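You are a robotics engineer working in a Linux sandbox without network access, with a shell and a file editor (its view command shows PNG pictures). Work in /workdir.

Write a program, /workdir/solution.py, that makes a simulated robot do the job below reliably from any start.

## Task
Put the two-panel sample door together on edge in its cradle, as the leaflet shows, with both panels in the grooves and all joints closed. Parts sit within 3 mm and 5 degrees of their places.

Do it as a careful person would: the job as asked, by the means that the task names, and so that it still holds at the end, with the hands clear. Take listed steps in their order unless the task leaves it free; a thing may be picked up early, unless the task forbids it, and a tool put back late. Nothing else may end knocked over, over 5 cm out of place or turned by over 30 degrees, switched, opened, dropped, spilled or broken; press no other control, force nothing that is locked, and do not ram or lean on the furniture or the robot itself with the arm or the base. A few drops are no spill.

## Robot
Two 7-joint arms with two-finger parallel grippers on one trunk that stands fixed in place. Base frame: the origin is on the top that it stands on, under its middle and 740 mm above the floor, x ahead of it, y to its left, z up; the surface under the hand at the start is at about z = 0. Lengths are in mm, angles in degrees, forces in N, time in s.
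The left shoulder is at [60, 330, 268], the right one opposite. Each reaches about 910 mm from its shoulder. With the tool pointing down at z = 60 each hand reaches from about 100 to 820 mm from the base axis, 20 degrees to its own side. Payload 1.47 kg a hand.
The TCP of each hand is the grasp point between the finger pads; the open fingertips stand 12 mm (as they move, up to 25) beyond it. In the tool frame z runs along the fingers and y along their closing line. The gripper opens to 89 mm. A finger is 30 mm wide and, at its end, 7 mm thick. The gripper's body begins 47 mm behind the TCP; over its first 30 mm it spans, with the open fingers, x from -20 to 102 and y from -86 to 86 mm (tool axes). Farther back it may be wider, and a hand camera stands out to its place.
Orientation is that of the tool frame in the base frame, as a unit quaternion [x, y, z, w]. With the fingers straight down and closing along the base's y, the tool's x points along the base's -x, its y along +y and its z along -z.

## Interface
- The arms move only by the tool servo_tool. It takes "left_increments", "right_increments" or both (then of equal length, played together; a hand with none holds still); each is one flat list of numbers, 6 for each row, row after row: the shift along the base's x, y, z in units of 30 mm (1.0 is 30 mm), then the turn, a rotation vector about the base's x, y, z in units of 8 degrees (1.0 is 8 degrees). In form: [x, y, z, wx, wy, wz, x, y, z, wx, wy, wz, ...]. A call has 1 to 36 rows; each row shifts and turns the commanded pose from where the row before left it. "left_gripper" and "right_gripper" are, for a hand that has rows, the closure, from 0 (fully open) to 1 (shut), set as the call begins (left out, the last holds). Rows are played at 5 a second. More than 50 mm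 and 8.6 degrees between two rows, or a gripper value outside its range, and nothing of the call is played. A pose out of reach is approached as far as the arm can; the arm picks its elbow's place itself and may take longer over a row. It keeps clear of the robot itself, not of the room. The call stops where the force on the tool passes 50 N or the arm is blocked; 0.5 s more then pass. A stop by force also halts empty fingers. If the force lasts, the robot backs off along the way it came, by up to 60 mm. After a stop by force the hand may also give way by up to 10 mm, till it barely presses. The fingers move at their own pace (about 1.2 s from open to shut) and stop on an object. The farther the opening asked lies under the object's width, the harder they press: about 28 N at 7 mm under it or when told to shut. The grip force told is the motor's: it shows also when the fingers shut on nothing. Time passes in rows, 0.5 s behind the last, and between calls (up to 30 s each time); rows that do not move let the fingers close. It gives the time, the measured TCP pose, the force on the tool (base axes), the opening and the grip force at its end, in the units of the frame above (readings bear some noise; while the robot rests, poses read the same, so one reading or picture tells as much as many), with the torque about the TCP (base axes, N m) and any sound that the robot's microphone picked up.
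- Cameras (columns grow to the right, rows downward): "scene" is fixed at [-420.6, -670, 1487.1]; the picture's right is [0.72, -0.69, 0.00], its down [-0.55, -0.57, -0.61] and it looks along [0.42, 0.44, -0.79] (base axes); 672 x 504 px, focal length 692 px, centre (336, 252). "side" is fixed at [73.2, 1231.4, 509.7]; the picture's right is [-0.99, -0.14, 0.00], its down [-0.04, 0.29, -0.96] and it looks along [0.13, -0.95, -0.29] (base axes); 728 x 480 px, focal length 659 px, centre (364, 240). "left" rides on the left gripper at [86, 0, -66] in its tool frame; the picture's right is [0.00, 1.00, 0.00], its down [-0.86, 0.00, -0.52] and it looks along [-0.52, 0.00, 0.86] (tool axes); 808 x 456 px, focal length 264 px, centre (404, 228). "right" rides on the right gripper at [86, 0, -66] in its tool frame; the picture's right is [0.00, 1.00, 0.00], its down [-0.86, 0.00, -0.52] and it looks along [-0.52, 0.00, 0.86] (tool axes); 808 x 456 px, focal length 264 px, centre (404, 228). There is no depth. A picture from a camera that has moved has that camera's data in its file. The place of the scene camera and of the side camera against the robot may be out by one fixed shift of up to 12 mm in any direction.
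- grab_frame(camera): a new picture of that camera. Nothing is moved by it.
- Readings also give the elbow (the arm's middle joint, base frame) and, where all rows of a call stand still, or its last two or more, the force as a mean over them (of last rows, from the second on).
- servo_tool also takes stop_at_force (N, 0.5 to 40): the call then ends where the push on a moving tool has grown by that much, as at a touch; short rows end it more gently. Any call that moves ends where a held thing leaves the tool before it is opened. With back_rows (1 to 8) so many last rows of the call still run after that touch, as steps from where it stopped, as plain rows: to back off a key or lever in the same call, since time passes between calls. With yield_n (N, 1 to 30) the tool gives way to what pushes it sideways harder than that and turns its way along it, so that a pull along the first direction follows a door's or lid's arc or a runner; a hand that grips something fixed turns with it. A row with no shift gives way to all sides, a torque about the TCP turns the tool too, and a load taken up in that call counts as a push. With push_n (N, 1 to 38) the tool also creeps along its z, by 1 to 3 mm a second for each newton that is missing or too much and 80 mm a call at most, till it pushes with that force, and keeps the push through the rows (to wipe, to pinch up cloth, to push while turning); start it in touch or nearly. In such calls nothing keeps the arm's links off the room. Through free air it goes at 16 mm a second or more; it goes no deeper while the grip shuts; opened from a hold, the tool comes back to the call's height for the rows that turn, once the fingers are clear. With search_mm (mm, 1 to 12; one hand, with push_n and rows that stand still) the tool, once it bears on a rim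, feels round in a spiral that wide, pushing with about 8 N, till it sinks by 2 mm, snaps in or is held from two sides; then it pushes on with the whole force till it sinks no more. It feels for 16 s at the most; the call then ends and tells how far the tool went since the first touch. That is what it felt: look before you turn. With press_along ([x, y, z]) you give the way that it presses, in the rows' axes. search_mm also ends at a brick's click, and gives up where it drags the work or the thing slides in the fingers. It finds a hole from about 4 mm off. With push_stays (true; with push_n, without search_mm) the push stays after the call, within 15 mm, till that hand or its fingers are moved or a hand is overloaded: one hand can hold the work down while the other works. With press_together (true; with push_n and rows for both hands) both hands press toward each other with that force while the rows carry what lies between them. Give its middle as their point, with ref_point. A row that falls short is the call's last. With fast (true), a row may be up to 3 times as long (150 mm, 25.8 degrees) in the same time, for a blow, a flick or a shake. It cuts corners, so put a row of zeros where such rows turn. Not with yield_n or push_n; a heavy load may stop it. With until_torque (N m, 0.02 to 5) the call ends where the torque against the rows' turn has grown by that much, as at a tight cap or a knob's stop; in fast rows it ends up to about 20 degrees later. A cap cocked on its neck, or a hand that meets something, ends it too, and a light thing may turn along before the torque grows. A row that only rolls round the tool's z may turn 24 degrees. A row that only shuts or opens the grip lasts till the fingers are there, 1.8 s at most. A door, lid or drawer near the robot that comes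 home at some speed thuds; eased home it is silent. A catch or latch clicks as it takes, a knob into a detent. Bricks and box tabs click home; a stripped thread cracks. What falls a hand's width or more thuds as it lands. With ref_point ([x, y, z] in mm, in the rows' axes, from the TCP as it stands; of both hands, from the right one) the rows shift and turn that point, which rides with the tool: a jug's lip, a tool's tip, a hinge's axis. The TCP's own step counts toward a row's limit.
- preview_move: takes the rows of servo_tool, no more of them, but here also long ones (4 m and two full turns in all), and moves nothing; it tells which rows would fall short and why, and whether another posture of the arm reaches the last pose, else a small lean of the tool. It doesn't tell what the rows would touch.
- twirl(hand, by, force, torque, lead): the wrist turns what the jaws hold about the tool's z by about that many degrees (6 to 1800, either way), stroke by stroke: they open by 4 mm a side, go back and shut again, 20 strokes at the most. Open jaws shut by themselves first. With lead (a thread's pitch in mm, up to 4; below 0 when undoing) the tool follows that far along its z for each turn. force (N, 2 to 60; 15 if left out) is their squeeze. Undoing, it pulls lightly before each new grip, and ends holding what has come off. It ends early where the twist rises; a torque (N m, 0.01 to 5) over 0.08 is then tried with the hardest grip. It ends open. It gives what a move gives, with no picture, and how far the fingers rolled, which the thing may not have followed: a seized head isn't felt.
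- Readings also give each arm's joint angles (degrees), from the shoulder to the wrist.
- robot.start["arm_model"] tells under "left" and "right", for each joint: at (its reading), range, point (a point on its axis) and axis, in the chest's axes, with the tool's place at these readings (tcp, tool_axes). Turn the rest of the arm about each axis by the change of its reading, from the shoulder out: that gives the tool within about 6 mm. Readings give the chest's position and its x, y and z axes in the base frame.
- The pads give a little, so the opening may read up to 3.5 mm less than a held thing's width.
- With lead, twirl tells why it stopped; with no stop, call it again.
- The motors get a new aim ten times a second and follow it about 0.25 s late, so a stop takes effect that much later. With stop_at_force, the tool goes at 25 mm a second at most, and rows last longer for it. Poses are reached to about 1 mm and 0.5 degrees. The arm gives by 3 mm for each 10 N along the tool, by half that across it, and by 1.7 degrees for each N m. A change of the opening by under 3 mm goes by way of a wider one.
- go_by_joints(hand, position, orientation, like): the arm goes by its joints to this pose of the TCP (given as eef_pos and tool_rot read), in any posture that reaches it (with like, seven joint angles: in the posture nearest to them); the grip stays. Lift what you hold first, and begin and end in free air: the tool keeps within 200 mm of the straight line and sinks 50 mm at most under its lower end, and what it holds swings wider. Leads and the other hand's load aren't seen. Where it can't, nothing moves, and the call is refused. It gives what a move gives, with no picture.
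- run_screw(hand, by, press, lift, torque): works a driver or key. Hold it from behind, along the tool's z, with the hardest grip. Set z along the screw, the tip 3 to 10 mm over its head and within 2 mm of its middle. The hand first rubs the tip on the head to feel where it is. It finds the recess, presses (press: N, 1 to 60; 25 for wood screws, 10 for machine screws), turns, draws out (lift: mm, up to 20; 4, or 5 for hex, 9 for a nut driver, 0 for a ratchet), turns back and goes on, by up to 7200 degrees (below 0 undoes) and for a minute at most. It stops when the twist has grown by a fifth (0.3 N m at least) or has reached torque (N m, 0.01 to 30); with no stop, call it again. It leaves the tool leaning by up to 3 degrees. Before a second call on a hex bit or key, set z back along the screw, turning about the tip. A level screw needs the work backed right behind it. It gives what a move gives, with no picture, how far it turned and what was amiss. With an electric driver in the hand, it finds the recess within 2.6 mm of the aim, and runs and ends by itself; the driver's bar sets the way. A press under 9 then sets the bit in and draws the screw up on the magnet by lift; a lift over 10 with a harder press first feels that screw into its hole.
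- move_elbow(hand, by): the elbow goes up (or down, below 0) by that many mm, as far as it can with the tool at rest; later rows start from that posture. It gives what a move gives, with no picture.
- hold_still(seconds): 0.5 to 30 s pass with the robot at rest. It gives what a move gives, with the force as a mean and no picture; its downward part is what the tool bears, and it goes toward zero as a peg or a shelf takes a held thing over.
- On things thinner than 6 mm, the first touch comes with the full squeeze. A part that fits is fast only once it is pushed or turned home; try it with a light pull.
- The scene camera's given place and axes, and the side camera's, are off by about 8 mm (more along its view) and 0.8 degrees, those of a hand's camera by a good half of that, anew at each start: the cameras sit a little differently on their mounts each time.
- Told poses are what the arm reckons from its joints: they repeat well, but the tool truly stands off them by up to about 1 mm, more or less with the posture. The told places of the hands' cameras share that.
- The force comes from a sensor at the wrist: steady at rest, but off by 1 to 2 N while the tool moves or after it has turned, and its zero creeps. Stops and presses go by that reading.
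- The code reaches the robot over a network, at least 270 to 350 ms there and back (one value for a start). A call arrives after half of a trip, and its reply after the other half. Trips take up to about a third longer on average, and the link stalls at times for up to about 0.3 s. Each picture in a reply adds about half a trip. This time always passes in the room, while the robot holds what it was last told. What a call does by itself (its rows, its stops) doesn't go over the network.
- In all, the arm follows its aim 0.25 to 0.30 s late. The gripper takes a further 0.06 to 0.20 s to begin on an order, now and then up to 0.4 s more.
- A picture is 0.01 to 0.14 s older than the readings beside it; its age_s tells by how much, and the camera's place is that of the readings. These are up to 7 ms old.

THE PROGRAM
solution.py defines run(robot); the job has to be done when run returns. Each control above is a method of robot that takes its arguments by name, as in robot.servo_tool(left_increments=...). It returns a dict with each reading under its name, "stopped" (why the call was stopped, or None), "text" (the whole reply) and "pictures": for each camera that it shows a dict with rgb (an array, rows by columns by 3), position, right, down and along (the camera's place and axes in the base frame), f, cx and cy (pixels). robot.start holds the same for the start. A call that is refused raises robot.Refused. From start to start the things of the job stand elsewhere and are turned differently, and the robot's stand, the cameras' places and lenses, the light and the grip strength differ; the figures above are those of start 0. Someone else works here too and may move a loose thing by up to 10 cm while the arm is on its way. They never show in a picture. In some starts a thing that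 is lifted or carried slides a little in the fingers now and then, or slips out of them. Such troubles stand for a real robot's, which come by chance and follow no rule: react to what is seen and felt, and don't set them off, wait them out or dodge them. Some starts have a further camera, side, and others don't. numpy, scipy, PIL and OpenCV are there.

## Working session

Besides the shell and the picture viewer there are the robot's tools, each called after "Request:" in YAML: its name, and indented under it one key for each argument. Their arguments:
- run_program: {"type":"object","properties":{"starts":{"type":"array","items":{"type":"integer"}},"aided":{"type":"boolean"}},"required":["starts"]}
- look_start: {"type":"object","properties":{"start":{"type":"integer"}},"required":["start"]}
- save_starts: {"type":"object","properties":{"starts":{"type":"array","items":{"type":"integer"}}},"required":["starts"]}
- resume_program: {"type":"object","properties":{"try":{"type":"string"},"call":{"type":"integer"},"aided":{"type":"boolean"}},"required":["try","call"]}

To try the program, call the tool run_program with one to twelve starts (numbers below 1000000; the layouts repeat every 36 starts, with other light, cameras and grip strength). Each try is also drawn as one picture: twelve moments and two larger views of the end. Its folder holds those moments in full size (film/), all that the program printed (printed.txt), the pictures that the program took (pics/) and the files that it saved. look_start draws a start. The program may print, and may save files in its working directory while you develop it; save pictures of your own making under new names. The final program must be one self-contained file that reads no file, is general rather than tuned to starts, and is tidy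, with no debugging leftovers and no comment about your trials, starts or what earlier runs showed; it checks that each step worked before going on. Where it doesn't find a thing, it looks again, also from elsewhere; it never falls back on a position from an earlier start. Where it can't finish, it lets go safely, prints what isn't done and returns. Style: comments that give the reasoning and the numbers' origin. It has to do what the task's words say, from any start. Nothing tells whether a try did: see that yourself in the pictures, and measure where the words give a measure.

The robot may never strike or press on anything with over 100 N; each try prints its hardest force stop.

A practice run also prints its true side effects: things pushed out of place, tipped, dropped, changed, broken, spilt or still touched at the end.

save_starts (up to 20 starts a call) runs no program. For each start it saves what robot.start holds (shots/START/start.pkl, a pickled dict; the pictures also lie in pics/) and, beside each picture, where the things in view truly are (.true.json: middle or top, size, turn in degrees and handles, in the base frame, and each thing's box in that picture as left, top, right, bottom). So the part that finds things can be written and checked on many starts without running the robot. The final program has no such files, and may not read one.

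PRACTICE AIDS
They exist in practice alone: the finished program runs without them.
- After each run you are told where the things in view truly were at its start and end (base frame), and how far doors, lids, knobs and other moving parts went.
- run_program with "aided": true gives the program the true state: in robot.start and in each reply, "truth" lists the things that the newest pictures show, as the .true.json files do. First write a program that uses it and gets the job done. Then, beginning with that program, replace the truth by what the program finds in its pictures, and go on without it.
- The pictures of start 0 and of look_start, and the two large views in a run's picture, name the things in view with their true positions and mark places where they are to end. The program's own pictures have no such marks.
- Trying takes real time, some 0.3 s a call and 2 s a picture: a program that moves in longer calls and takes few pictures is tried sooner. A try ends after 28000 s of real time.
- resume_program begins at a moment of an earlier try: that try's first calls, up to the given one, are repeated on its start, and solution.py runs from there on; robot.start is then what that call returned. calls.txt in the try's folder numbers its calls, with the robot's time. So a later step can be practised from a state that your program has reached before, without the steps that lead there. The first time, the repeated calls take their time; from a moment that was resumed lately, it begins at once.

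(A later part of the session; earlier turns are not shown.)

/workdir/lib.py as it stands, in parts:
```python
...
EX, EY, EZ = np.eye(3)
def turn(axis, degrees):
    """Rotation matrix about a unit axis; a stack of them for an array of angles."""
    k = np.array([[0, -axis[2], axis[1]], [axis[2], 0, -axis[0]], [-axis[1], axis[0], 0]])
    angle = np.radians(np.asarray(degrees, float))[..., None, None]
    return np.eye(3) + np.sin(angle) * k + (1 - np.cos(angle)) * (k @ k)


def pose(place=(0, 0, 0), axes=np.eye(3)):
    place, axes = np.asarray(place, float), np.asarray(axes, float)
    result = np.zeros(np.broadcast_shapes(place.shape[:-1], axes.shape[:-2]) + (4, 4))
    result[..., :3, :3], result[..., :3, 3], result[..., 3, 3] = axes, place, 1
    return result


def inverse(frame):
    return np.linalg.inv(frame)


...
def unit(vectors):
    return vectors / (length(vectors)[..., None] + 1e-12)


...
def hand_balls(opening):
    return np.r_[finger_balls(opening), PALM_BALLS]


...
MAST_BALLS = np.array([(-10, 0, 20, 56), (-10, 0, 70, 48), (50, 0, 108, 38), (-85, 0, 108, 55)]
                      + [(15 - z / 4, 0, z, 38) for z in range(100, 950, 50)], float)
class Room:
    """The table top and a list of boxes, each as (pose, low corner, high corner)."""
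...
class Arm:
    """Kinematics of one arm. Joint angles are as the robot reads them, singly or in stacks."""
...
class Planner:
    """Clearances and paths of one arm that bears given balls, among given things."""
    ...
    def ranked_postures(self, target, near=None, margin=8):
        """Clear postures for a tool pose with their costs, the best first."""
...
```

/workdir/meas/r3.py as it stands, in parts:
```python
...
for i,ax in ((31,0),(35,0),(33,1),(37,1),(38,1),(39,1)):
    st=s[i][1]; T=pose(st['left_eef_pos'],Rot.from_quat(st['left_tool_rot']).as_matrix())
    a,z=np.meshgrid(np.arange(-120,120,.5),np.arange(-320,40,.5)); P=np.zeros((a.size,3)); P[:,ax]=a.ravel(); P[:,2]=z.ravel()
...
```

```bash
cd /workdir && cat src/3_arm.py && cat meas/m.py && cat mont.py && cat base.py
```

```text
# ----------------------------------------------------------------------------------------------
# The arms: kinematics, clearances and paths. The robot keeps clear of itself but not of the
# room, so every move is first checked here, with the arm as balls and the room as boxes.
# ----------------------------------------------------------------------------------------------

# Shoulder to elbow, elbow to wrist and wrist to TCP with all joints at zero (from arm_model).
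UPPER_ARM, FOREARM, HAND = np.array([[52.5, 0, 293], [-77.5, 0, 342.5], [-76, 0, 246.8]])
FULL_OPENING = 89.0


def fingertip(opening):
    """How far the tips stand beyond the TCP: they swing on 55 mm links, from 12 up to 25."""
    return np.sqrt(55 ** 2 - (opening / 2 - 9.5) ** 2) - 30


def finger_balls(opening):
    """Rows of x, y, z and radius in the tool frame: 30 x 38 x 7 pads, their backs and links."""
    tip, inner = fingertip(opening), opening / 2
    link = np.array([0, np.interp(opening, (0, 45, 89), (44, 65, 78)),
                     np.interp(opening, (0, 45, 89), (-41, -50, -65)), 11])
    knuckle = np.array([0, inner + 13, tip - 45, 13])
    balls = [(x, inner + 3.5, tip - z, 3.5) for x in np.linspace(-11.5, 11.5, 5)
             for z in np.linspace(3.5, 34.5, 6) if abs(x) > 11 or z < 10]
    balls += [(x, inner + y, tip, 0) for x in both(15) for y in (0, 6)]
    balls += [(0, inner + 7.5, tip - z, 7.5) for z in (18, 25, 32)]
    balls = np.array(balls + [knuckle, (knuckle + link) / 2, link])
    return np.r_[balls, balls * (1, -1, 1, 1)]


# The gripper's body, the box on its back, the camera on its strut and the wrist, as measured
# in pictures of one hand taken by the other.
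PALM_BALLS = np.array(
    [(x, y, -56, 10) for x in both(11) for y in (-43, -22, 0, 22, 43)]
    + [(0, y, -72, 25) for y in (-30, 0, 30)] + [(0, y, -100, 34) for y in both(22)]
    + [(0, y, -132, 40) for y in both(13)] + [(0, 0, -z, 43) for z in (165, 200, 235, 268)]
    + [(-42, y, z, 18) for y in both(8) for z in (-89, -106)]
    + [(94, 0, -79, 26), (60, 0, -103, 15), (0, 46, -163, 14)], float)


def hand_balls(opening):
    return np.r_[finger_balls(opening), PALM_BALLS]


def part_balls(shape, where=pose()):
    """Balls that fill a part, for the checks while it is carried."""
    radius = max(shape.high[0], 8)
    spans = [np.linspace(*both(half - radius), int(half / 12) + 2) for half in shape.high[1:]]
    centres = carry(where, grid([0], *spans))
    return np.c_[centres, np.full(len(centres), radius + 2)]


def moved(frames, balls):
    centres = carry(frames, balls[:, :3])
    return np.concatenate([centres, np.broadcast_to(balls[:, 3:], centres.shape[:-1] + (1,))], -1)


def ball_gap(balls, others):
    """Least gap between two sets of balls; either may be a stack of sets."""
    a, b = balls[..., :3], others[..., :3]
    square = (a * a).sum(-1)[..., None] + (b * b).sum(-1)[..., None, :]
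    distance = np.sqrt(np.abs(square - 2 * a @ np.swapaxes(b, -1, -2)))
    return (distance - balls[..., 3:] - others[..., None, :, 3]).min((-1, -2))


# The mast between the arms: its foot, the plate on it and the pole that leans back.
MAST_BALLS = np.array([(-10, 0, 20, 56), (-10, 0, 70, 48), (50, 0, 108, 38), (-85, 0, 108, 55)]
                      + [(15 - z / 4, 0, z, 38) for z in range(100, 950, 50)], float)


class Room:
    """The table top and a list of boxes, each as (pose, low corner, high corner)."""

    def __init__(self, boxes):
        self.boxes = [(inverse(where @ pose((low + high) / 2)), (high - low) / 2)
                      for where, low, high in boxes]

    def gap(self, balls, enough=60):
        """Least gap of a set of balls, or of each set in a stack, told up to `enough`."""
        centres, radii = balls[..., :3].reshape(-1, 3), balls[..., 3].ravel()
        gaps = np.minimum(centres[:, 2] - radii, enough)
        for to_box, half in self.boxes:
            beyond = np.abs(to_box[:3, :3] @ centres.T + to_box[:3, 3:]) - half[:, None]
            most = beyond.max(0)
            near = np.flatnonzero(most - radii < gaps)
            distance = length(np.maximum(beyond[:, near].T, 0)) + np.minimum(most[near], 0)
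            gaps[near] = np.minimum(gaps[near], distance - radii[near])
        return gaps.reshape(balls.shape[:-1]).min(-1)


class Arm:
    """Kinematics of one arm. Joint angles are as the robot reads them, singly or in stacks."""

    def __init__(self, model, chest):
        self.shoulder = np.add(chest, model["point"][0])
        self.limits = np.array(model["range"], float)
        # The rolling joints of the left arm count the other way round.
        self.signs = np.where(np.arange(7) % 2, 1, np.sign(model["axis"][0][2]))
        self.column = np.array([(*self.shoulder[:2], z, 66 if z == 0 else 52)
                                for z in range(0, 300, 40)], float)

    def _links(self, joints):
        """Each link's axes, and the places of elbow, wrist and TCP."""
        joints, links = joints * self.signs, [np.eye(3)]
        for i in range(7):
            links.append(links[-1] @ turn(EY if i % 2 else EZ, joints[..., i]))
        elbow = self.shoulder + links[3] @ UPPER_ARM
        wrist = elbow + links[4] @ FOREARM
        return links, elbow, wrist, wrist + links[6] @ HAND

    def tool(self, joints):
        links, _, _, tcp = self._links(joints)
        return pose(tcp, links[7] * (-1, -1, 1))

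    def balls(self, joints):
        """Balls round the upper arm, and round the rest. The housings bulge sideways."""
        links, elbow, wrist, _ = self._links(joints)
        upper = [(0, y, z, 56) for y in both(68) for z in (0, 60, 120)] + [(0, 0, 200, 62)]
        fore = [(x, y, z, 54) for y in both(52) for x, z in ((0, 0), (-70, 50))]
        fore += [(-77.5, 0, z, 54) for z in (120, 175, 230, 285)]
        hinge = [(0, y, 0, 46) for y in both(42)]
        return (moved(pose(self.shoulder, links[2]), np.array(upper, float)),
                np.concatenate([moved(pose(elbow, links[4]), np.array(fore, float)),
                                moved(pose(wrist, links[5]), np.array(hinge, float))], -2))

    def jacobian(self, joints):
        """The tool's shift (mm) and turn (degrees) for one degree of each joint."""
        links, elbow, wrist, tcp = self._links(joints)
        pivots = [self.shoulder] * 3 + [elbow, wrist, wrist, tcp]
        axes = np.stack([links[i][..., :, 1 if i % 2 == 0 else 2] for i in range(1, 8)], -2)
        levers = np.stack([tcp - pivot for pivot in pivots], -2)
        columns = np.concatenate([np.radians(np.cross(axes, levers)), axes], -1)
        return np.swapaxes(columns, -1, -2) * self.signs

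    def slack(self, joints):
        """Degrees to the nearest end of a joint's range; the elbow is straight at 23."""
        slack = np.minimum(joints - self.limits[:, 0], self.limits[:, 1] - joints).min(-1)
        return np.minimum(slack, joints[..., 3] - 35)

    def postures(self, target):
        """The postures that reach a tool pose, solved in closed form for each 4 degrees of
        the last joint: it fixes the wrist's place, whose distance gives the elbow's angle."""
        q7 = np.arange(-168.0, 169, 4)
        link6 = target[:3, :3] @ turn(EZ, 180 - q7)
        reach = target[:3, 3] - link6 @ HAND - self.shoulder
        upper, fore = length(UPPER_ARM), length(FOREARM)
        bend = (length(reach) ** 2 - upper ** 2 - fore ** 2) / (2 * upper * fore)
        straight = np.arccos(unit(UPPER_ARM) @ unit(FOREARM))
        q4 = np.degrees(np.arccos(bend.clip(-1, 1)) + straight)
        in4, in6 = turn(EY, -q4) @ UPPER_ARM + FOREARM, np.einsum("nij,ni->nj", link6, reach)
        lean = in4[:, 2] / np.hypot(in6[:, 0], in6[:, 2])
        found = []
        for side in both(1):
            q6 = np.degrees(side * np.arccos(lean.clip(-1, 1)) - np.arctan2(in6[:, 0], in6[:, 2]))
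            in5 = np.einsum("nij,nj->ni", turn(EY, q6), in6)
            q5 = np.degrees(np.arctan2(in4[:, 1], in4[:, 0]) - np.arctan2(in5[:, 1], in5[:, 0]))
            link3 = link6 @ turn(EY, -q6) @ turn(EZ, -q5) @ turn(EY, -q4)
            q1 = np.degrees(np.arctan2(link3[:, 1, 2], link3[:, 0, 2]))
            q2 = np.degrees(np.arccos(link3[:, 2, 2].clip(-1, 1)))
            q3 = np.degrees(np.arctan2(link3[:, 2, 1], -link3[:, 2, 0]))
            for shoulder in (np.c_[q1, q2, q3], np.c_[q1 + 180, -q2, q3 + 180]):
                found.append(np.c_[shoulder, q4, q5, q6, q7][np.maximum(abs(bend), abs(lean)) < 1])
        found = wrap(np.concatenate(found)) * self.signs
        return found[self.slack(found) > 5]

    def strain(self, joints):
        """How awkward postures are: near a joint's end, near a singularity, or elbow low."""
        scaled = self.jacobian(joints) / np.array([5, 5, 5, 1, 1, 1])[:, None]
        ease = np.linalg.svd(scaled, compute_uv=False)[..., -1]
        elbow_height = self._links(joints)[1][..., 2]
        return (np.maximum(0, 30 - self.slack(joints)) / 15 + np.maximum(0, 0.3 - ease) * 10
                + np.maximum(0, 480 - elbow_height) / 150 + np.abs(joints[..., 4]) / 200)

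    def follow(self, joints, target):
        """The postures on a straight way of the tool, or None if a joint's end is in the way.

        The least joint motion is taken at each step, as the robot's own servo does.
        """
        start = self.tool(joints)
        six, way = difference(start, target), [joints]
        steps = int(max(length(six[:3]) / 15, length(six[3:]) / 5)) + 1
        for share in np.r_[np.arange(1, steps + 1) / steps, 1]:
            step = nudge(share * six)
            aim = pose(start[:3, 3] + step[:3, 3], step[:3, :3] @ start[:3, :3])
            change = np.linalg.pinv(self.jacobian(joints)) @ difference(self.tool(joints), aim)
            joints = joints + change
            if np.abs(change).max() > 20 or self.slack(joints) < 4:
                return None
            way.append(joints)
        return np.array(way)


class Planner:
    """Clearances and paths of one arm that bears given balls, among given things."""

    def __init__(self, arm, tool_balls, room, robot_balls):
        self.arm, self.tool_balls, self.room, self.robot_balls = arm, tool_balls, room, robot_balls

    def arm_gap(self, joints):
        """Least gap of the links to anything, and of the hand to the robot."""
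        upper, fore = self.arm.balls(joints)
        hand = moved(self.arm.tool(joints), self.tool_balls[self.tool_balls[:, 3] > 5])
        outer = np.concatenate([fore, hand], -2)
        return np.min([self.room.gap(fore), ball_gap(hand, upper),
                       ball_gap(outer, np.r_[self.robot_balls, self.arm.column]),
                       ball_gap(upper, self.robot_balls), self.room.gap(upper) + 20], 0)

    def gap(self, joints):
        hand = moved(self.arm.tool(joints), self.tool_balls)
        return np.minimum(self.arm_gap(joints), self.room.gap(hand))

    def ranked_postures(self, target, near=None, margin=8):
        """Clear postures for a tool pose with their costs, the best first."""
        joints = self.arm.postures(target)
        if len(joints):
            gaps = self.arm_gap(joints)
            joints, gaps = joints[gaps > margin], gaps[gaps > margin]
        if not len(joints):
            return []
        costs = self.arm.strain(joints) + np.maximum(0, 45 - gaps) / 30
        if near is not None:
            costs = costs + length((joints - near) * (1, 1, 1, 1, 0.7, 0.7, 0.4)) / 250
        return [(costs[i], joints[i]) for i in np.argsort(costs)]

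    def stroke(self, poses, near=None):
        """Cost and first posture of a clear straight run through tool poses, or None."""
        tried = []
        for cost, joints in self.ranked_postures(poses[-1], near):
            if any(np.abs(joints - other).max() < 15 for other in tried):
                continue
            tried.append(joints)
            for target in poses[-2::-1]:
                way = self.arm.follow(joints, target)
                if way is None or self.arm_gap(way).min() < 8:
                    break
                joints = way[-1]
            else:
                return cost + self.arm.strain(joints) / 2, joints
            if len(tried) == 4:
                break
        return None

    def path(self, start, goal, random):
        """Postures between which the joints may run evenly, or None (two random trees).

        The path keeps 30 mm clear, except near an end that is itself closer to something.
        """
        ends = np.array([start, goal])
        end_gaps = self.gap(ends)

        def clear(a, b):
            way = np.linspace(a, b, int(np.abs(b - a).max() / 2.5) + 2)
            for some in (way[3::6], way):
                off = np.abs(some[:, None] - ends).max(-1)
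                wanted = np.minimum(30, (end_gaps - 2 + 0.4 * off).min(-1))
                if len(some) and (self.gap(some) < wanted).any():
                    return False
            return True

        if clear(start, goal):
            return [start, goal]
        trees = [[start]], [[goal]]
        for attempt in range(600):
            aim = start + (goal - start) * random.random() + random.normal(0, 15 + attempt / 10, 7)
            own, other = trees[attempt % 2], trees[1 - attempt % 2]
            branch = min(own, key=lambda way: length(way[-1] - aim))
            aim = branch[-1] + (aim - branch[-1]) * min(1, 60 / length(aim - branch[-1]))
            if self.arm.slack(aim) < 10 or not clear(branch[-1], aim):
                continue
            own.append(branch + [aim])
            match = min(other, key=lambda way: length(way[-1] - aim))
            if clear(aim, match[-1]):
                way = (own[-1] + match[::-1])[::-1 if attempt % 2 else 1]
                short = [0]
                while short[-1] < len(way) - 1:
                    at = short[-1]
                    short.append(next(i for i in range(len(way) - 1, at, -1)
                                      if i == at + 1 or clear(way[at], way[i])))
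                return [way[i] for i in short]
        return None
import numpy as np, cv2, pickle, itertools
from scipy.spatial import ConvexHull
from scipy.spatial.transform import Rotation as Rot
np.set_printoptions(precision=2,suppress=True,linewidth=200)
def pose(p=(0,0,0),R=np.eye(3)):
    T=np.eye(4); T[:3,:3]=R; T[:3,3]=p; return T
def ex(v): return pose(v[:3],Rot.from_rotvec(v[3:]).as_matrix())
def ap(T,P): return P@T[:3,:3].T+T[:3,3]
def rz(a): return Rot.from_euler('z',a,degrees=True).as_matrix()
def rx(a): return Rot.from_euler('x',a,degrees=True).as_matrix()
def box(x,y,z): return np.array(list(itertools.product(x,y,z)),float)
def pm(a): return (-a,a)
class Shape:
    def __init__(s,solids,step=3):
        s.planes=[]; E=[]
        for v in solids:
            eq=np.unique(np.round(ConvexHull(v).equations,5),axis=0); s.planes.append(eq)
            v=np.unique(v,axis=0)
            on=np.abs(v@eq[:,:3].T+eq[:,3])<1e-2
            for i,j in itertools.combinations(range(len(v)),2):
                if (on[i]&on[j]).sum()>=2: E.append((v[i],v[j]))
        P=[];D=[];O=[];I=[]; s.E=E
        for k,(a,b) in enumerate(E):
            L=np.linalg.norm(b-a); d=(b-a)/L; n=int((L-2)/step)+1
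            if L<3: continue
            p=a+np.outer(1+(np.arange(n)+.5)/n*(L-2),d)
            u=np.cross(d,[.3,.5,.81]); u/=np.linalg.norm(u); t=np.arange(48)*np.pi/24
            ring=np.outer(np.cos(t),u)+np.outer(np.sin(t),np.cross(d,u))
            out=~s.inside(p[:,None]+.1*ring); m=out.sum(1); ok=(m>0)&(np.abs(m-24)>1)
            o=out@ring; o/=np.linalg.norm(o,axis=1)[:,None]+1e-9
            P+=list(p[ok]); O+=list(o[ok]); D+=[d]*ok.sum(); I+=[k]*ok.sum()
        s.P,s.D,s.O,s.I=map(np.array,(P,D,O,I))
    def inside(s,P): return np.any([(P@e[:,:3].T+e[:,3]<1e-4).all(-1) for e in s.planes],0)
    def hides(s,c,P):
        hid=np.zeros(len(P),bool)
        for e in s.planes:
            a=e[:,:3]@c+e[:,3]; d=(P-c)@e[:,:3].T; d[d==0]=1e-12; t=-a/d
            hid|=np.maximum(np.where(d<0,t,0).max(1),0)<np.minimum(np.where(d>0,t,1).min(1),1)
        return hid
class View:
    def __init__(s,p,mount):
        s.img=p['rgb'].astype(np.float32); s.told=pose(p['position'],Rot.from_matrix(np.c_[p['right'],p['down'],p['along']]).as_matrix())
        s.f=p['f']; s.c=np.array([p['cx'],p['cy']])-.5; s.mount=mount; s.tw=np.zeros(6)
    @property
    def T(s): return s.told@ex(s.mount[:6]+s.tw)
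    def proj(s,P):
        Q=ap(np.linalg.inv(s.T),P); x=Q[:,:2]/np.maximum(Q[:,2:],1e-3)
        return s.c+s.mount[8:10]+s.f*x*(1+s.mount[6]+s.mount[7]*np.minimum(4,(x*x).sum(1))[:,None]),Q
def visible(v,b,bodies):
    sh,T=b; P=ap(T,sh.P); uv,Q=v.proj(P)
    ok=(Q[:,2]>20)&(uv[:,0]>4)&(uv[:,0]<803)&(uv[:,1]>4)&(uv[:,1]<451)
    x=np.abs(uv[:,0]-404); ok&=~((uv[:,1]>260)&(x>90)&(x<165+(uv[:,1]-260)*.85))
    i=np.where(ok)[0]; Po=ap(T,sh.P[i]+.2*sh.O[i]); hid=np.zeros(len(i),bool)
    for s2,T2 in bodies:
        Ti=np.linalg.inv(T2); hid|=s2.hides(ap(Ti,v.T[:3,3]),ap(Ti,Po))
    return i[~hid]
def measure(v,b,i,rng):
    sh,T=b; P=ap(T,sh.P[i]); uv,Q=v.proj(P); t=v.proj(P+sh.D[i]@T[:3,:3].T)[0]-uv
    t/=np.linalg.norm(t,axis=1)[:,None]; n=t[:,::-1]*[1,-1]
    k=np.arange(-rng-1.5,rng+1.51,.5)
    pr=0
    for a in (-1,0,1):
        m=(uv[:,None]+k[None,:,None]*n[:,None]+a*t[:,None]).astype(np.float32)
        pr=pr+cv2.remap(v.img,m[...,0],m[...,1],cv2.INTER_CUBIC,borderMode=cv2.BORDER_REPLICATE)/3
    g=np.linalg.norm(pr[:,2:]-pr[:,:-2],axis=2); k=k[2:-2]
    c=g[:,1:-1]; pk=(c>=g[:,2:])&(c>g[:,:-2])
    sc=pk*np.minimum(c,50)*np.exp(-(k/rng)**2); j=sc.argmax(1); r=np.arange(len(i))
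    a,m,z=g[r,j],g[r,j+1],g[r,j+2]; off=k[j]+.25*(a-z)/np.minimum(a-2*m+z,-1e-6)
    w=np.clip((m-12)/30,0,1)*pk[r,j]; off=np.where(w>0,off,0)
    x=Q[:,:2]/Q[:,2:]; nx=(n*x).sum(1)
    gc=np.c_[n,-nx]*v.f/Q[:,2:]
    return off,w,gc,Q,np.c_[v.f*nx,v.f*nx*(x*x).sum(1),n]
def fit(views,bodies,mount,rngs,priors,lens=1e-6,tws=(.5,.1)):
    nb=len(bodies); N=10+6*nb+6*len(views)
    vis={(a,c):visible(v,b,bodies) for a,v in enumerate(views) for c,b in enumerate(bodies)}
    for rng in rngs:
        H=np.zeros((N,N)); G=np.zeros(N); rec=[]; res=[]
        for (a,c),i in vis.items():
            if not len(i): continue
            v=views[a]; sh,T=bodies[c]
            off,w,gc,Q,Jl=measure(v,bodies[c],i,rng)
            gb=gc@v.T[:3,:3].T@T[:3,:3]; rec.append((c,sh.I[i],gb,off,w)); res+=list(off[w>.9])
            w=w/(1+(off/(rng/3))**2)**2*.3
            Jc=-np.c_[gc,np.cross(Q,gc)]
            J=np.c_[Jc,Jl,gb,np.cross(sh.P[i],gb),Jc]; ix=np.r_[0:10,10+6*c:16+6*c,10+6*nb+6*a:16+6*nb+6*a]
            H[np.ix_(ix,ix)]+=J.T@(J*w[:,None]); G[ix]+=J.T@(w*off)
        sg=np.r_[[5]*3,[.01]*3,lens,lens,lens*300,lens*300,np.concatenate(priors),([tws[0]]*3+[np.radians(tws[1])]*3)*len(views)]
        x0=np.r_[mount,np.zeros(6*nb),np.concatenate([v.tw for v in views])]
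        d=np.linalg.solve(H+np.diag(sg**-2.),G-x0/sg**2)
        mount+=d[:10]
        for c,b in enumerate(bodies): b[1]=b[1]@ex(d[10+6*c:16+6*c])
        for a,v in enumerate(views): v.tw+=d[10+6*nb+6*a:16+6*nb+6*a]
    print('median px',np.median(np.abs(res)),len(res))
    return rec
def report(rec,bodies,c,minw=8):
    sh=bodies[c][0]; I,g,off,w=[np.concatenate([r[k] for r in rec if r[0]==c]) for k in (1,2,3,4)]
    out=[]
    for k,(a,b) in enumerate(sh.E):
        m=I==k
        if w[m].sum()<minw: continue
        d=np.zeros(3)
        for it in range(8):
            ww=w[m]/(1+((off[m]-g[m]@d)/(2 if it<3 else .6))**2)**2
            H=g[m].T@(g[m]*ww[:,None])+np.eye(3)*1; d=np.linalg.solve(H,g[m].T@(ww*off[m]))
        if ww.sum()<minw: continue
        out.append('('+' '.join('%.0f..%.0f'%(a[j],b[j]) if abs(a[j]-b[j])>.1 else '%.2f'%(a[j]+d[j]) for j in range(3))+')n%d'%ww.sum())
    print(' '.join(out))
def draw(v,bodies,z=2):
    im=cv2.resize(v.img.astype(np.uint8),None,fx=z,fy=z,interpolation=cv2.INTER_CUBIC)
    for b in bodies:
        for u in v.proj(ap(b[1],b[0].P[visible(v,b,bodies)]))[0]:
            cv2.circle(im,tuple(int(round(x)) for x in (u+.5)*z-.5),1,(255,0,0),-1)
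    return im
def cradle(bx=40,by=198,bz=12,y0=88,y1=148,x0=10,x1=30,top=37,cw=4,ch=7,e0=171,e1=191,ew=22,etop=37):
    S=[box(pm(bx),pm(by),(0,bz))]
    for sy in (-1,1):
        for sx in (-1,1): S.append(np.r_[box((x0,),(y0,y1),(bz,top-ch)),box((x0+cw,),(y0,y1),(top,)),box((x1,),(y0,y1),(bz,top))]*[sx,sy,1])
        S.append(np.r_[box(pm(ew),(e0,),(bz,etop-ch)),box(pm(ew),(e0+cw,),(etop,)),box(pm(ew),(e1,),(bz,etop))]*[1,sy,1])
    return Shape(S)
def block(bx=85,by=34,top=26,sw=3.75,sl=15,p=60):
    S=[box(pm(bx),(sl,by),(0,top)),box(pm(bx),(-sl,-by),(0,top))]
    xs=[-bx,-p-sw,-p+sw,-sw,sw,p-sw,p+sw,bx]
    return Shape(S+[box(xs[i:i+2],pm(sl),(0,top)) for i in (0,2,4,6)])
def rack(bx=60,by=70,top=26,sw=3.5,p=35,fl=6):
    return Shape([box(pm(bx),pm(by),(0,fl))]+[box(x,pm(by),(fl,top)) for x in ((-bx,-p-sw),(-p+sw,p-sw),(p+sw,bx))])
def stile(g=3.75,gd=8,md=24,ml=15,p=147.5):
    S=[box((g,9.5),pm(170),pm(22.5)),box((-g,-9.5),pm(170),pm(22.5)),box(pm(g),pm(p+ml),(-22.5,22.5-md))]
    for s in (-1,1): S+=[box(pm(g),(s*(p+ml),s*170),pm(22.5)),box(pm(g),(s*ml,s*(p-ml)),(22.5-md,22.5-gd))]
    return Shape(S)
def rail(sides,sh=64,g=3.75,gd=8,tw=14.5,tt=3.4,c=4,cx=1.5,cy=2):
    S=[box((g,9.5),pm(22.5),pm(sh)),box((-g,-9.5),pm(22.5),pm(sh)),box(pm(g),(-22.5+gd*(-1 in sides),22.5-gd*(1 in sides)),pm(sh))]
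    for s in (-1,1): S.append(np.r_[box(pm(tt),pm(tw),(sh,86-c)),box(pm(tt-cx),pm(tw-cy),(86,))]*[1,1,s])
    return Shape(S,2)
import sys
from PIL import Image
def mont(files,out,cols=2,scale=1.0,rot=False):
    ims=[f if isinstance(f,Image.Image) else (Image.open(f) if isinstance(f,str) else Image.fromarray(f)) for f in files]
    ims=[i.convert('RGB') for i in ims]
    if rot: ims=[i.rotate(180) for i in ims]
    if scale!=1: ims=[i.resize((int(i.width*scale),int(i.height*scale)),Image.BICUBIC) for i in ims]
    w=max(i.width for i in ims); h=max(i.height for i in ims)
    W=Image.new('RGB',(w*min(cols,len(ims)),h*((len(ims)+cols-1)//cols)))
    for k,i in enumerate(ims): W.paste(i,(w*(k%cols),h*(k//cols)))
    W.save(out)
if __name__=='__main__':
    mont(sys.argv[4:],sys.argv[1],int(sys.argv[2]),float(sys.argv[3]))
import numpy as np, pickle, time
from scipy.spatial.transform import Rotation as Rot
DOWN = np.array([[-1.,0,0],[0,1,0],[0,0,-1]])
def rx(a): return Rot.from_euler('x',a,degrees=True).as_matrix()
def ry(a): return Rot.from_euler('y',a,degrees=True).as_matrix()
def rz(a): return Rot.from_euler('z',a,degrees=True).as_matrix()
class Bot:
    def __init__(s, robot):
        s.r=robot; s.st=robot.start; s.shots=[]
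    def pose(s,h):
        return np.array(s.st[h+'_eef_pos'],float), Rot.from_quat(s.st[h+'_tool_rot']).as_matrix()
    def move(s,h,p,R,step=30,grip=None,**kw):
        p0,R0=s.pose(h)
        d=np.array(p,float)-p0; w=np.degrees(Rot.from_matrix(R@R0.T).as_rotvec())
        n=int(max(1,np.ceil(np.linalg.norm(d)/step),np.ceil(np.linalg.norm(w)/8)))
        row=list(d/n/30)+list(w/n/8)
        while n>0:
            k=min(n,36); n-=k
            a={h+'_increments':[float(x) for x in row*k]}
            if grip is not None: a[h+'_gripper']=grip
            s.st=s.r.servo_tool(**a,**kw)
            if s.st['stopped']: print('stopped',s.st['stopped']); break
        return s.st
    def look(s,h,cam,target,yaw=0):
        cam=np.array(cam,float); a=np.array(target,float)-cam; a/=np.linalg.norm(a)
        r=rz(yaw)@np.array([0,1.,0]); r-=a*(r@a); r/=np.linalg.norm(r)
        Rc=np.c_[r,np.cross(a,r),a]
        C=np.array([[0,1,0],[-.856,0,-.517],[-.517,0,.856]]).T
        R=Rc@C.T
        R=Rot.from_matrix(R).as_matrix()
        s.move(h,cam-R@np.array([86,0,-66.]),R)
        return s.snap(h)
    def snap(s,h):
        g=s.r.grab_frame(camera=h)
        s.shots.append((h,{k:v for k,v in s.st.items() if k!='pictures'},g))
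        return g
    def save(s,name='shots.pkl'):
        pickle.dump(s.shots,open(name,'wb'))
```

View /workdir/start0/pics/000_scene.png

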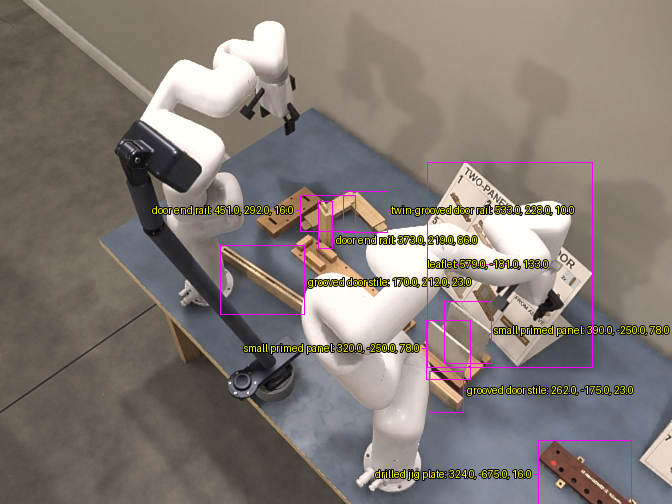

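View /workdir/start0/pics/000_left.png

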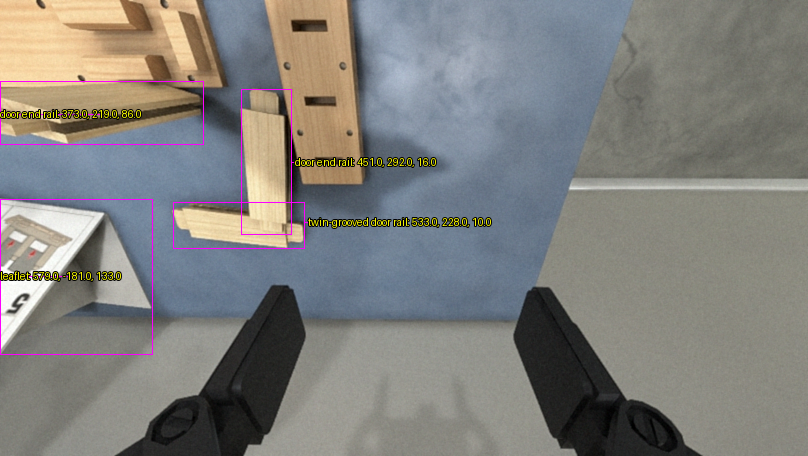

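```bash
cd /workdir && ls shots/0 shots/0/pics runs runs/005_start3 | head -60; python3 - <<'E'
import pickle,json,glob
for s in range(36):
    d=pickle.load(open(f'shots/{s}/start.pkl','rb'))
    th={}
    allt=[]
    for f in sorted(glob.glob(f'shots/{s}/pics/*.true.json')):
        for t in json.load(open(f))['things']:
            k=(t['name'],tuple(t['centre']))
            th[k]=t
    p=[t for t in th.values() if 'panel' in t['name'] and 'leaflet' not in t['name']]
    print(s,d['left_eef_pos'],d['right_eef_pos'],d['chest position'],list(d['pictures']),[t['centre'] for t in p][:2])
print(json.dumps(list(th.values())[:3]))
E
```

```text
runs:
003_start3
004_start11
004_start18
004_start3
004_start5
005_start3

runs/005_start3:
calls.txt
film
film.png
log.txt
pics
printed.txt
shots.pkl
solution.py

shots/0:
pics
start.pkl

shots/0/pics:
000_left.json
000_left.png
000_left.true.json
000_right.json
000_right.png
000_right.true.json
000_scene.json
000_scene.png
000_scene.true.json
000_side.json
000_side.png
000_side.true.json
0 [431.6, 459.7, 261.7] [433.9, -330.3, 261.8] [-0.2, 0.1, 268.2] ['scene', 'right', 'left', 'side'] [[320.0, -250.0, 78.0], [390.0, -250.0, 78.0]]
1 [366.7, 281.8, 350.7] [462.9, 6.8, 280.7] [-0.0, 0.0, 268.0] ['scene', 'right', 'left', 'side'] [[320.0, -250.0, 78.0], [390.0, -250.0, 78.0]]
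2 [349.1, 177.0, 337.5] [549.8, -330.7, 216.1] [-0.1, -0.2, 268.1] ['scene', 'right', 'left', 'side'] [[328.0, -301.0, 78.0], [390.0, -300.0, 78.0]]
3 [385.6, 255.2, 327.0] [385.6, -69.5, 281.8] [0.0, -0.0, 268.1] ['scene', 'right', 'left', 'side'] [[320.0, -300.0, 78.0], [390.0, -300.0, 78.0]]
4 [462.6, 3.2, 355.7] [434.3, -441.4, 355.4] [-0.1, 0.1, 267.9] ['scene', 'right', 'left', 'side'] [[321.0, -400.0, 78.0], [390.0, -400.0, 78.0]]
5 [410.1, 214.4, 299.0] [428.5, -175.1, 258.2] [-0.0, -0.0, 267.9] ['scene', 'right', 'left', 'side'] [[321.0, -350.0, 78.0], [390.0, -350.0, 78.0]]
6 [373.4, 119.1, 310.7] [412.1, -209.5, 322.2] [0.1, -0.1, 268.0] ['scene', 'right', 'left', 'side'] [[321.0, -450.0, 78.0], [390.0, -450.0, 78.0]]
7 [322.2, 222.5, 361.9] [376.6, -109.1, 307.6] [-0.1, -0.0, 268.0] ['scene', 'right', 'left', 'side'] [[320.0, -250.0, 78.0], [390.0, -250.0, 78.0]]
8 [370.9, 276.4, 341.5] [463.2, 0.7, 290.6] [0.0, 0.0, 267.9] ['scene', 'right', 'left', 'side'] [[270.0, -300.0, 78.0], [340.0, -300.0, 78.0]]
9 [420.0, 503.1, 284.3] [462.6, 5.6, 342.4] [-0.1, -0.1, 267.9] ['scene', 'right', 'left', 'side'] [[320.0, -250.0, 78.0], [390.0, -250.0, 78.0]]
10 [67.4, 730.7, 255.5] [384.5, 74.0, 335.3] [-0.0, 0.1, 267.9] ['scene', 'right', 'left', 'side'] [[320.0, 50.0, 78.0], [390.0, 50.0, 78.0]]
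11 [369.2, 130.9, 343.0] [421.4, -189.7, 278.6] [-0.0, -0.0, 268.0] ['scene', 'right', 'left', 'side'] [[321.0, -350.0, 78.0], [390.0, -350.0, 78.0]]
12 [185.8, 710.6, 275.6] [462.8, 2.7, 282.4] [-0.1, -0.1, 268.1] ['scene', 'right', 'left', 'side'] [[320.0, 150.0, 78.0], [389.0, 150.0, 78.0]]
13 [492.2, 441.5, 315.5] [386.2, -63.4, 348.9] [0.2, -0.0, 268.2] ['scene', 'right', 'left', 'side'] [[321.0, -250.0, 78.0], [390.0, -250.0, 78.0]]
14 [423.6, 188.1, 255.1] [397.4, -237.7, 322.1] [0.0, 0.1, 267.8] ['scene', 'right', 'left', 'side'] [[321.0, -450.0, 78.0], [390.0, -450.0, 78.0]]
15 [67.7, 730.2, 362.1] [388.6, 47.6, 319.5] [-0.2, -0.0, 268.1] ['scene', 'right', 'left', 'side'] [[320.0, 50.0, 78.0], [390.0, 50.0, 78.0]]
16 [371.4, 123.7, 341.0] [412.5, -210.9, 314.1] [0.0, 0.0, 268.0] ['scene', 'right', 'left', 'side'] [[321.0, -350.0, 78.0], [390.0, -350.0, 78.0]]
17 [356.3, 162.9, 358.4] [398.1, -236.5, 327.1] [-0.1, 0.0, 268.0] ['scene', 'right', 'left', 'side'] [[271.0, -350.0, 78.0], [340.0, -350.0, 78.0]]
18 [427.1, 177.6, 286.4] [433.2, -162.6, 268.7] [0.1, 0.1, 268.0] ['scene', 'right', 'left', 'side'] [[321.0, -300.0, 78.0], [390.0, -300.0, 78.0]]
19 [412.4, 309.7, 282.9] [378.5, -100.8, 292.2] [-0.0, 0.1, 267.8] ['scene', 'right', 'left', 'side'] [[321.0, -250.0, 78.0], [390.0, -250.0, 78.0]]
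20 [425.8, 469.4, 300.2] [462.7, 6.5, 291.3] [0.0, -0.2, 268.1] ['scene', 'right', 'left', 'side'] [[320.0, -50.0, 78.0], [390.0, -50.0, 78.0]]
21 [334.7, 376.0, 345.5] [389.1, 39.0, 341.6] [-0.0, -0.1, 267.9] ['scene', 'right', 'left', 'side'] [[320.0, -50.0, 78.0], [390.0, -50.0, 78.0]]
22 [389.6, 249.5, 291.4] [360.8, -152.7, 332.0] [0.0, -0.0, 268.0] ['scene', 'right', 'left', 'side'] [[321.0, -350.0, 78.0], [390.0, -350.0, 78.0]]
23 [450.3, 107.4, 268.2] [384.5, -257.5, 324.7] [-0.1, -0.1, 267.9] ['scene', 'right', 'left', 'side'] [[321.0, -350.0, 78.0], [390.0, -350.0, 78.0]]
24 [389.5, 508.9, 303.8] [388.8, 44.9, 324.8] [-0.3, 0.2, 268.2] ['scene', 'right', 'left', 'side'] [[320.0, -50.0, 78.0], [390.0, -50.0, 78.0]]
25 [186.4, 710.3, 346.4] [462.0, 23.3, 347.5] [-0.1, -0.1, 268.1] ['scene', 'right', 'left', 'side'] [[320.0, 150.0, 78.0], [390.0, 150.0, 78.0]]
26 [369.0, 130.4, 311.2] [337.4, -198.9, 358.0] [-0.1, -0.0, 268.0] ['scene', 'right', 'left', 'side'] [[271.0, -400.0, 78.0], [340.0, -400.0, 78.0]]
27 [412.0, 210.5, 315.8] [374.2, -116.1, 344.7] [0.1, 0.1, 268.0] ['scene', 'right', 'left', 'side'] [[321.0, -350.0, 78.0], [390.0, -350.0, 78.0]]
28 [67.6, 730.6, 333.9] [455.0, 82.8, 288.1] [-0.0, -0.2, 268.0] ['scene', 'right', 'left', 'side'] [[270.0, 100.0, 78.0], [339.0, 100.0, 78.0]]
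29 [368.9, 130.6, 333.4] [347.6, -180.7, 331.8] [-0.0, -0.0, 267.9] ['scene', 'right', 'left', 'side'] [[270.0, -400.0, 78.0], [340.0, -400.0, 78.0]]
30 [371.5, 123.5, 336.5] [549.8, -330.2, 216.3] [-0.1, -0.1, 268.3] ['scene', 'right', 'left', 'side'] [[320.0, -350.0, 78.0], [390.0, -350.0, 78.0]]
31 [385.2, 71.3, 329.0] [379.3, -265.5, 358.1] [-0.1, 0.0, 267.9] ['scene', 'right', 'left', 'side'] [[321.0, -450.0, 78.0], [390.0, -450.0, 78.0]]
32 [420.0, 484.1, 282.6] [460.6, 38.2, 267.4] [-0.1, -0.0, 268.1] ['scene', 'right', 'left', 'side'] [[320.0, 50.0, 78.0], [390.0, 50.0, 78.0]]
33 [67.8, 730.6, 337.1] [388.0, 49.6, 287.3] [0.1, -0.1, 268.0] ['scene', 'right', 'left', 'side'] [[320.0, 50.0, 78.0], [390.0, 50.0, 78.0]]
34 [376.6, 106.3, 312.8] [410.9, -212.4, 320.7] [0.0, 0.1, 268.2] ['scene', 'right', 'left', 'side'] [[321.0, -350.0, 78.0], [390.0, -350.0, 78.0]]
35 [340.4, 193.2, 349.0] [451.5, -102.2, 271.0] [0.0, 0.0, 268.0] ['scene', 'right', 'left', 'side'] [[320.0, -300.0, 78.0], [390.0, -300.0, 78.0]]
[{"name": "grooved door stile", "centre": [219.0, 265.0, 23.0], "size": [340.0, 19.0, 45.0], "yaw": -76.0, "tilt": 0, "foot_top_z": [0.0, 45.0], "box": [210, 252, 253, 294]}, {"name": "grooved door stile", "centre": [158.0, -88.0, 23.0], "size": [340.0, 19.0, 45.0], "yaw": -67.0, "tilt": 180, "foot_top_z": [0.0, 45.0], "box": [212, 303, 282, 362]}, {"name": "door end rail", "centre": [337.0, 316.0, 36.0], "size": [45.0, 19.0, 172.0], "yaw": 14.0, "tilt": 90, "foot_top_z": [26.0, 45.0], "box": [236, 239, 280, 260]}]
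```

```bash
cd /workdir && python3 - <<'E'
import pickle,time,numpy as np
from lib import *
np.set_printoptions(precision=1,suppress=True,linewidth=200)
d=pickle.load(open('shots/0/start.pkl','rb'))
print(d['arm_model']['left']['range'],d['arm_model']['right']['range'])
print({k:(v if k!='rgb' else v.shape) for k,v in d['pictures']['left'].items()})
A={h:Arm(d['arm_model'][h],d['chest position']) for h in ('left','right')}
p=d['pictures']['left']
tool=pose(d['left_eef_pos'],Rotation.from_quat(d['left_tool_rot']).as_matrix())
cam=pose(p['position'],np.c_[p['right'],p['down'],p['along']])
M=inverse(tool)@cam; print(M.round(4).tolist())
for h,s in (('left',1),('right',-1)):
    for q in ([-75,-30,0,110,0,100,0],[75,-30,0,110,0,100,0]):
        print(h,q,A[h].tool(np.array(q,float))[:3,2:].T.ravel())
room=Room([(pose(),np.array([150,-1500,0.]),np.array([900,1500,280.])),(pose(),np.array([680,-1500,0.]),np.array([900,1500,1500.]))])
pl=Planner(A['left'],hand_balls(89),room,np.r_[MAST_BALLS,A['right'].column])
def campose(eye,tg,roll):
    a=unit(np.subtract(tg,eye)*1.); r=unit(np.cross(a,[1,0.01,0.02])); return pose(eye,np.c_[r,np.cross(a,r),a]@turn(EZ,roll))
for eye,tg in (((250,80,460),(300,150,0)),((500,150,460),(380,200,0)),((300,350,460),(300,350,0)),((520,450,460),(400,450,0)),((430,720,460),(350,620,0)),((170,650,460),(250,600,0))):
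    t=time.time(); out=[]
    for roll in range(0,360,45):
        T=campose(eye,tg,roll)@inverse(M)
        r=pl.ranked_postures(T)
        out.append('%.1f'%r[0][0] if r else '-')
    print(eye,out,'%.3f'%((time.time()-t)/8))
E
cat runs/005_start3/calls.txt | cut -c1-150 | grep -n -i -B1 -A1 joints | head -30; cat runs/003_start3/calls.txt | cut -c1-200 | tail -12
```

```text
[[-175.0, 175.0], [-116.0, 118.0], [-175.0, 175.0], [-3.0, 181.0], [-175.0, 175.0], [-95.0, 178.0], [-175.0, 175.0]] [[-175.0, 175.0], [-116.0, 118.0], [-175.0, 175.0], [-3.0, 181.0], [-175.0, 175.0], [-95.0, 178.0], [-175.0, 175.0]]
{'position': array([345.1, 459.7, 328.2]), 'right': array([-0.,  1., -0.]), 'down': array([0.9, 0. , 0.5]), 'along': array([ 0.5,  0. , -0.9]), 'f': 264.0, 'cx': 404.0, 'cy': 228.0, 'age_s': 0.049, 'rgb': (456, 808, 3)}
[[0.0001, -0.856, -0.517, 86.3667], [1.0, 0.0002, -0.0001, 0.1729], [0.0002, -0.517, 0.856, -66.6729], [0.0, 0.0, 0.0, 1.0]]
left [-75, -30, 0, 110, 0, 100, 0] [ -0.    0.   -1.  137.1 618.7 437.2]
left [75, -30, 0, 110, 0, 100, 0] [ -0.   -0.   -1.  137.1  41.5 437.2]
right [-75, -30, 0, 110, 0, 100, 0] [  -0.    -0.    -1.   137.1 -618.5  437.2]
right [75, -30, 0, 110, 0, 100, 0] [ -0.    0.   -1.  137.1 -41.3 437.2]
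(250, 80, 460) ['0.7', '0.9', '0.2', '0.1', '0.1', '1.2', '0.9', '0.0'] 0.006
(500, 150, 460) ['0.0', '0.1', '-', '1.0', '-', '-', '2.1', '0.8'] 0.003
(300, 350, 460) ['1.3', '0.4', '0.1', '0.2', '-', '0.1', '0.1', '0.5'] 0.007
(520, 450, 460) ['0.0', '0.1', '1.0', '-', '-', '2.1', '0.5', '0.1'] 0.002
(430, 720, 460) ['1.3', '-', '-', '-', '-', '1.1', '1.4', '0.1'] 0.002
(170, 650, 460) ['0.9', '0.0', '1.0', '0.9', '0.1', '0.2', '0.7', '1.4'] 0.005
1:1 4.0 s go_by_joints
2:2 6.7 s go_by_joints
3-3 8.0 s hold_still
4-4 8.4 s grab_frame
5:5 10.9 s go_by_joints
6-6 12.2 s hold_still
7-7 12.7 s grab_frame
8:8 16.4 s go_by_joints
9-9 17.8 s hold_still
10-10 18.1 s grab_frame
11:11 21.8 s go_by_joints
12-12 23.1 s hold_still
13-13 23.5 s grab_frame
14:14 26.7 s go_by_joints
15-15 28.1 s hold_still
16-16 28.4 s grab_frame
17:17 31.7 s go_by_joints
18-18 33.1 s hold_still
19-19 33.5 s grab_frame
20:20 36.2 s go_by_joints
21-21 37.6 s hold_still
22-22 38.0 s grab_frame
23:23 42.7 s go_by_joints
24-24 44.1 s hold_still
25-25 44.5 s grab_frame
26:26 49.2 s go_by_joints
27-27 50.5 s hold_still
28-28 50.9 s grab_frame
29:29 54.8 s go_by_joints
30-30 56.1 s hold_still
7 9.6 s grab_frame
8 13.0 s servo_tool
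9 15.9 s servo_tool
10 16.3 s grab_frame
11 18.4 s servo_tool
12 18.8 s grab_frame
13 21.3 s servo_tool
14 21.6 s grab_frame
15 24.1 s servo_tool
16 24.4 s grab_frame
17 27.5 s servo_tool
18 27.9 s grab_frame
```

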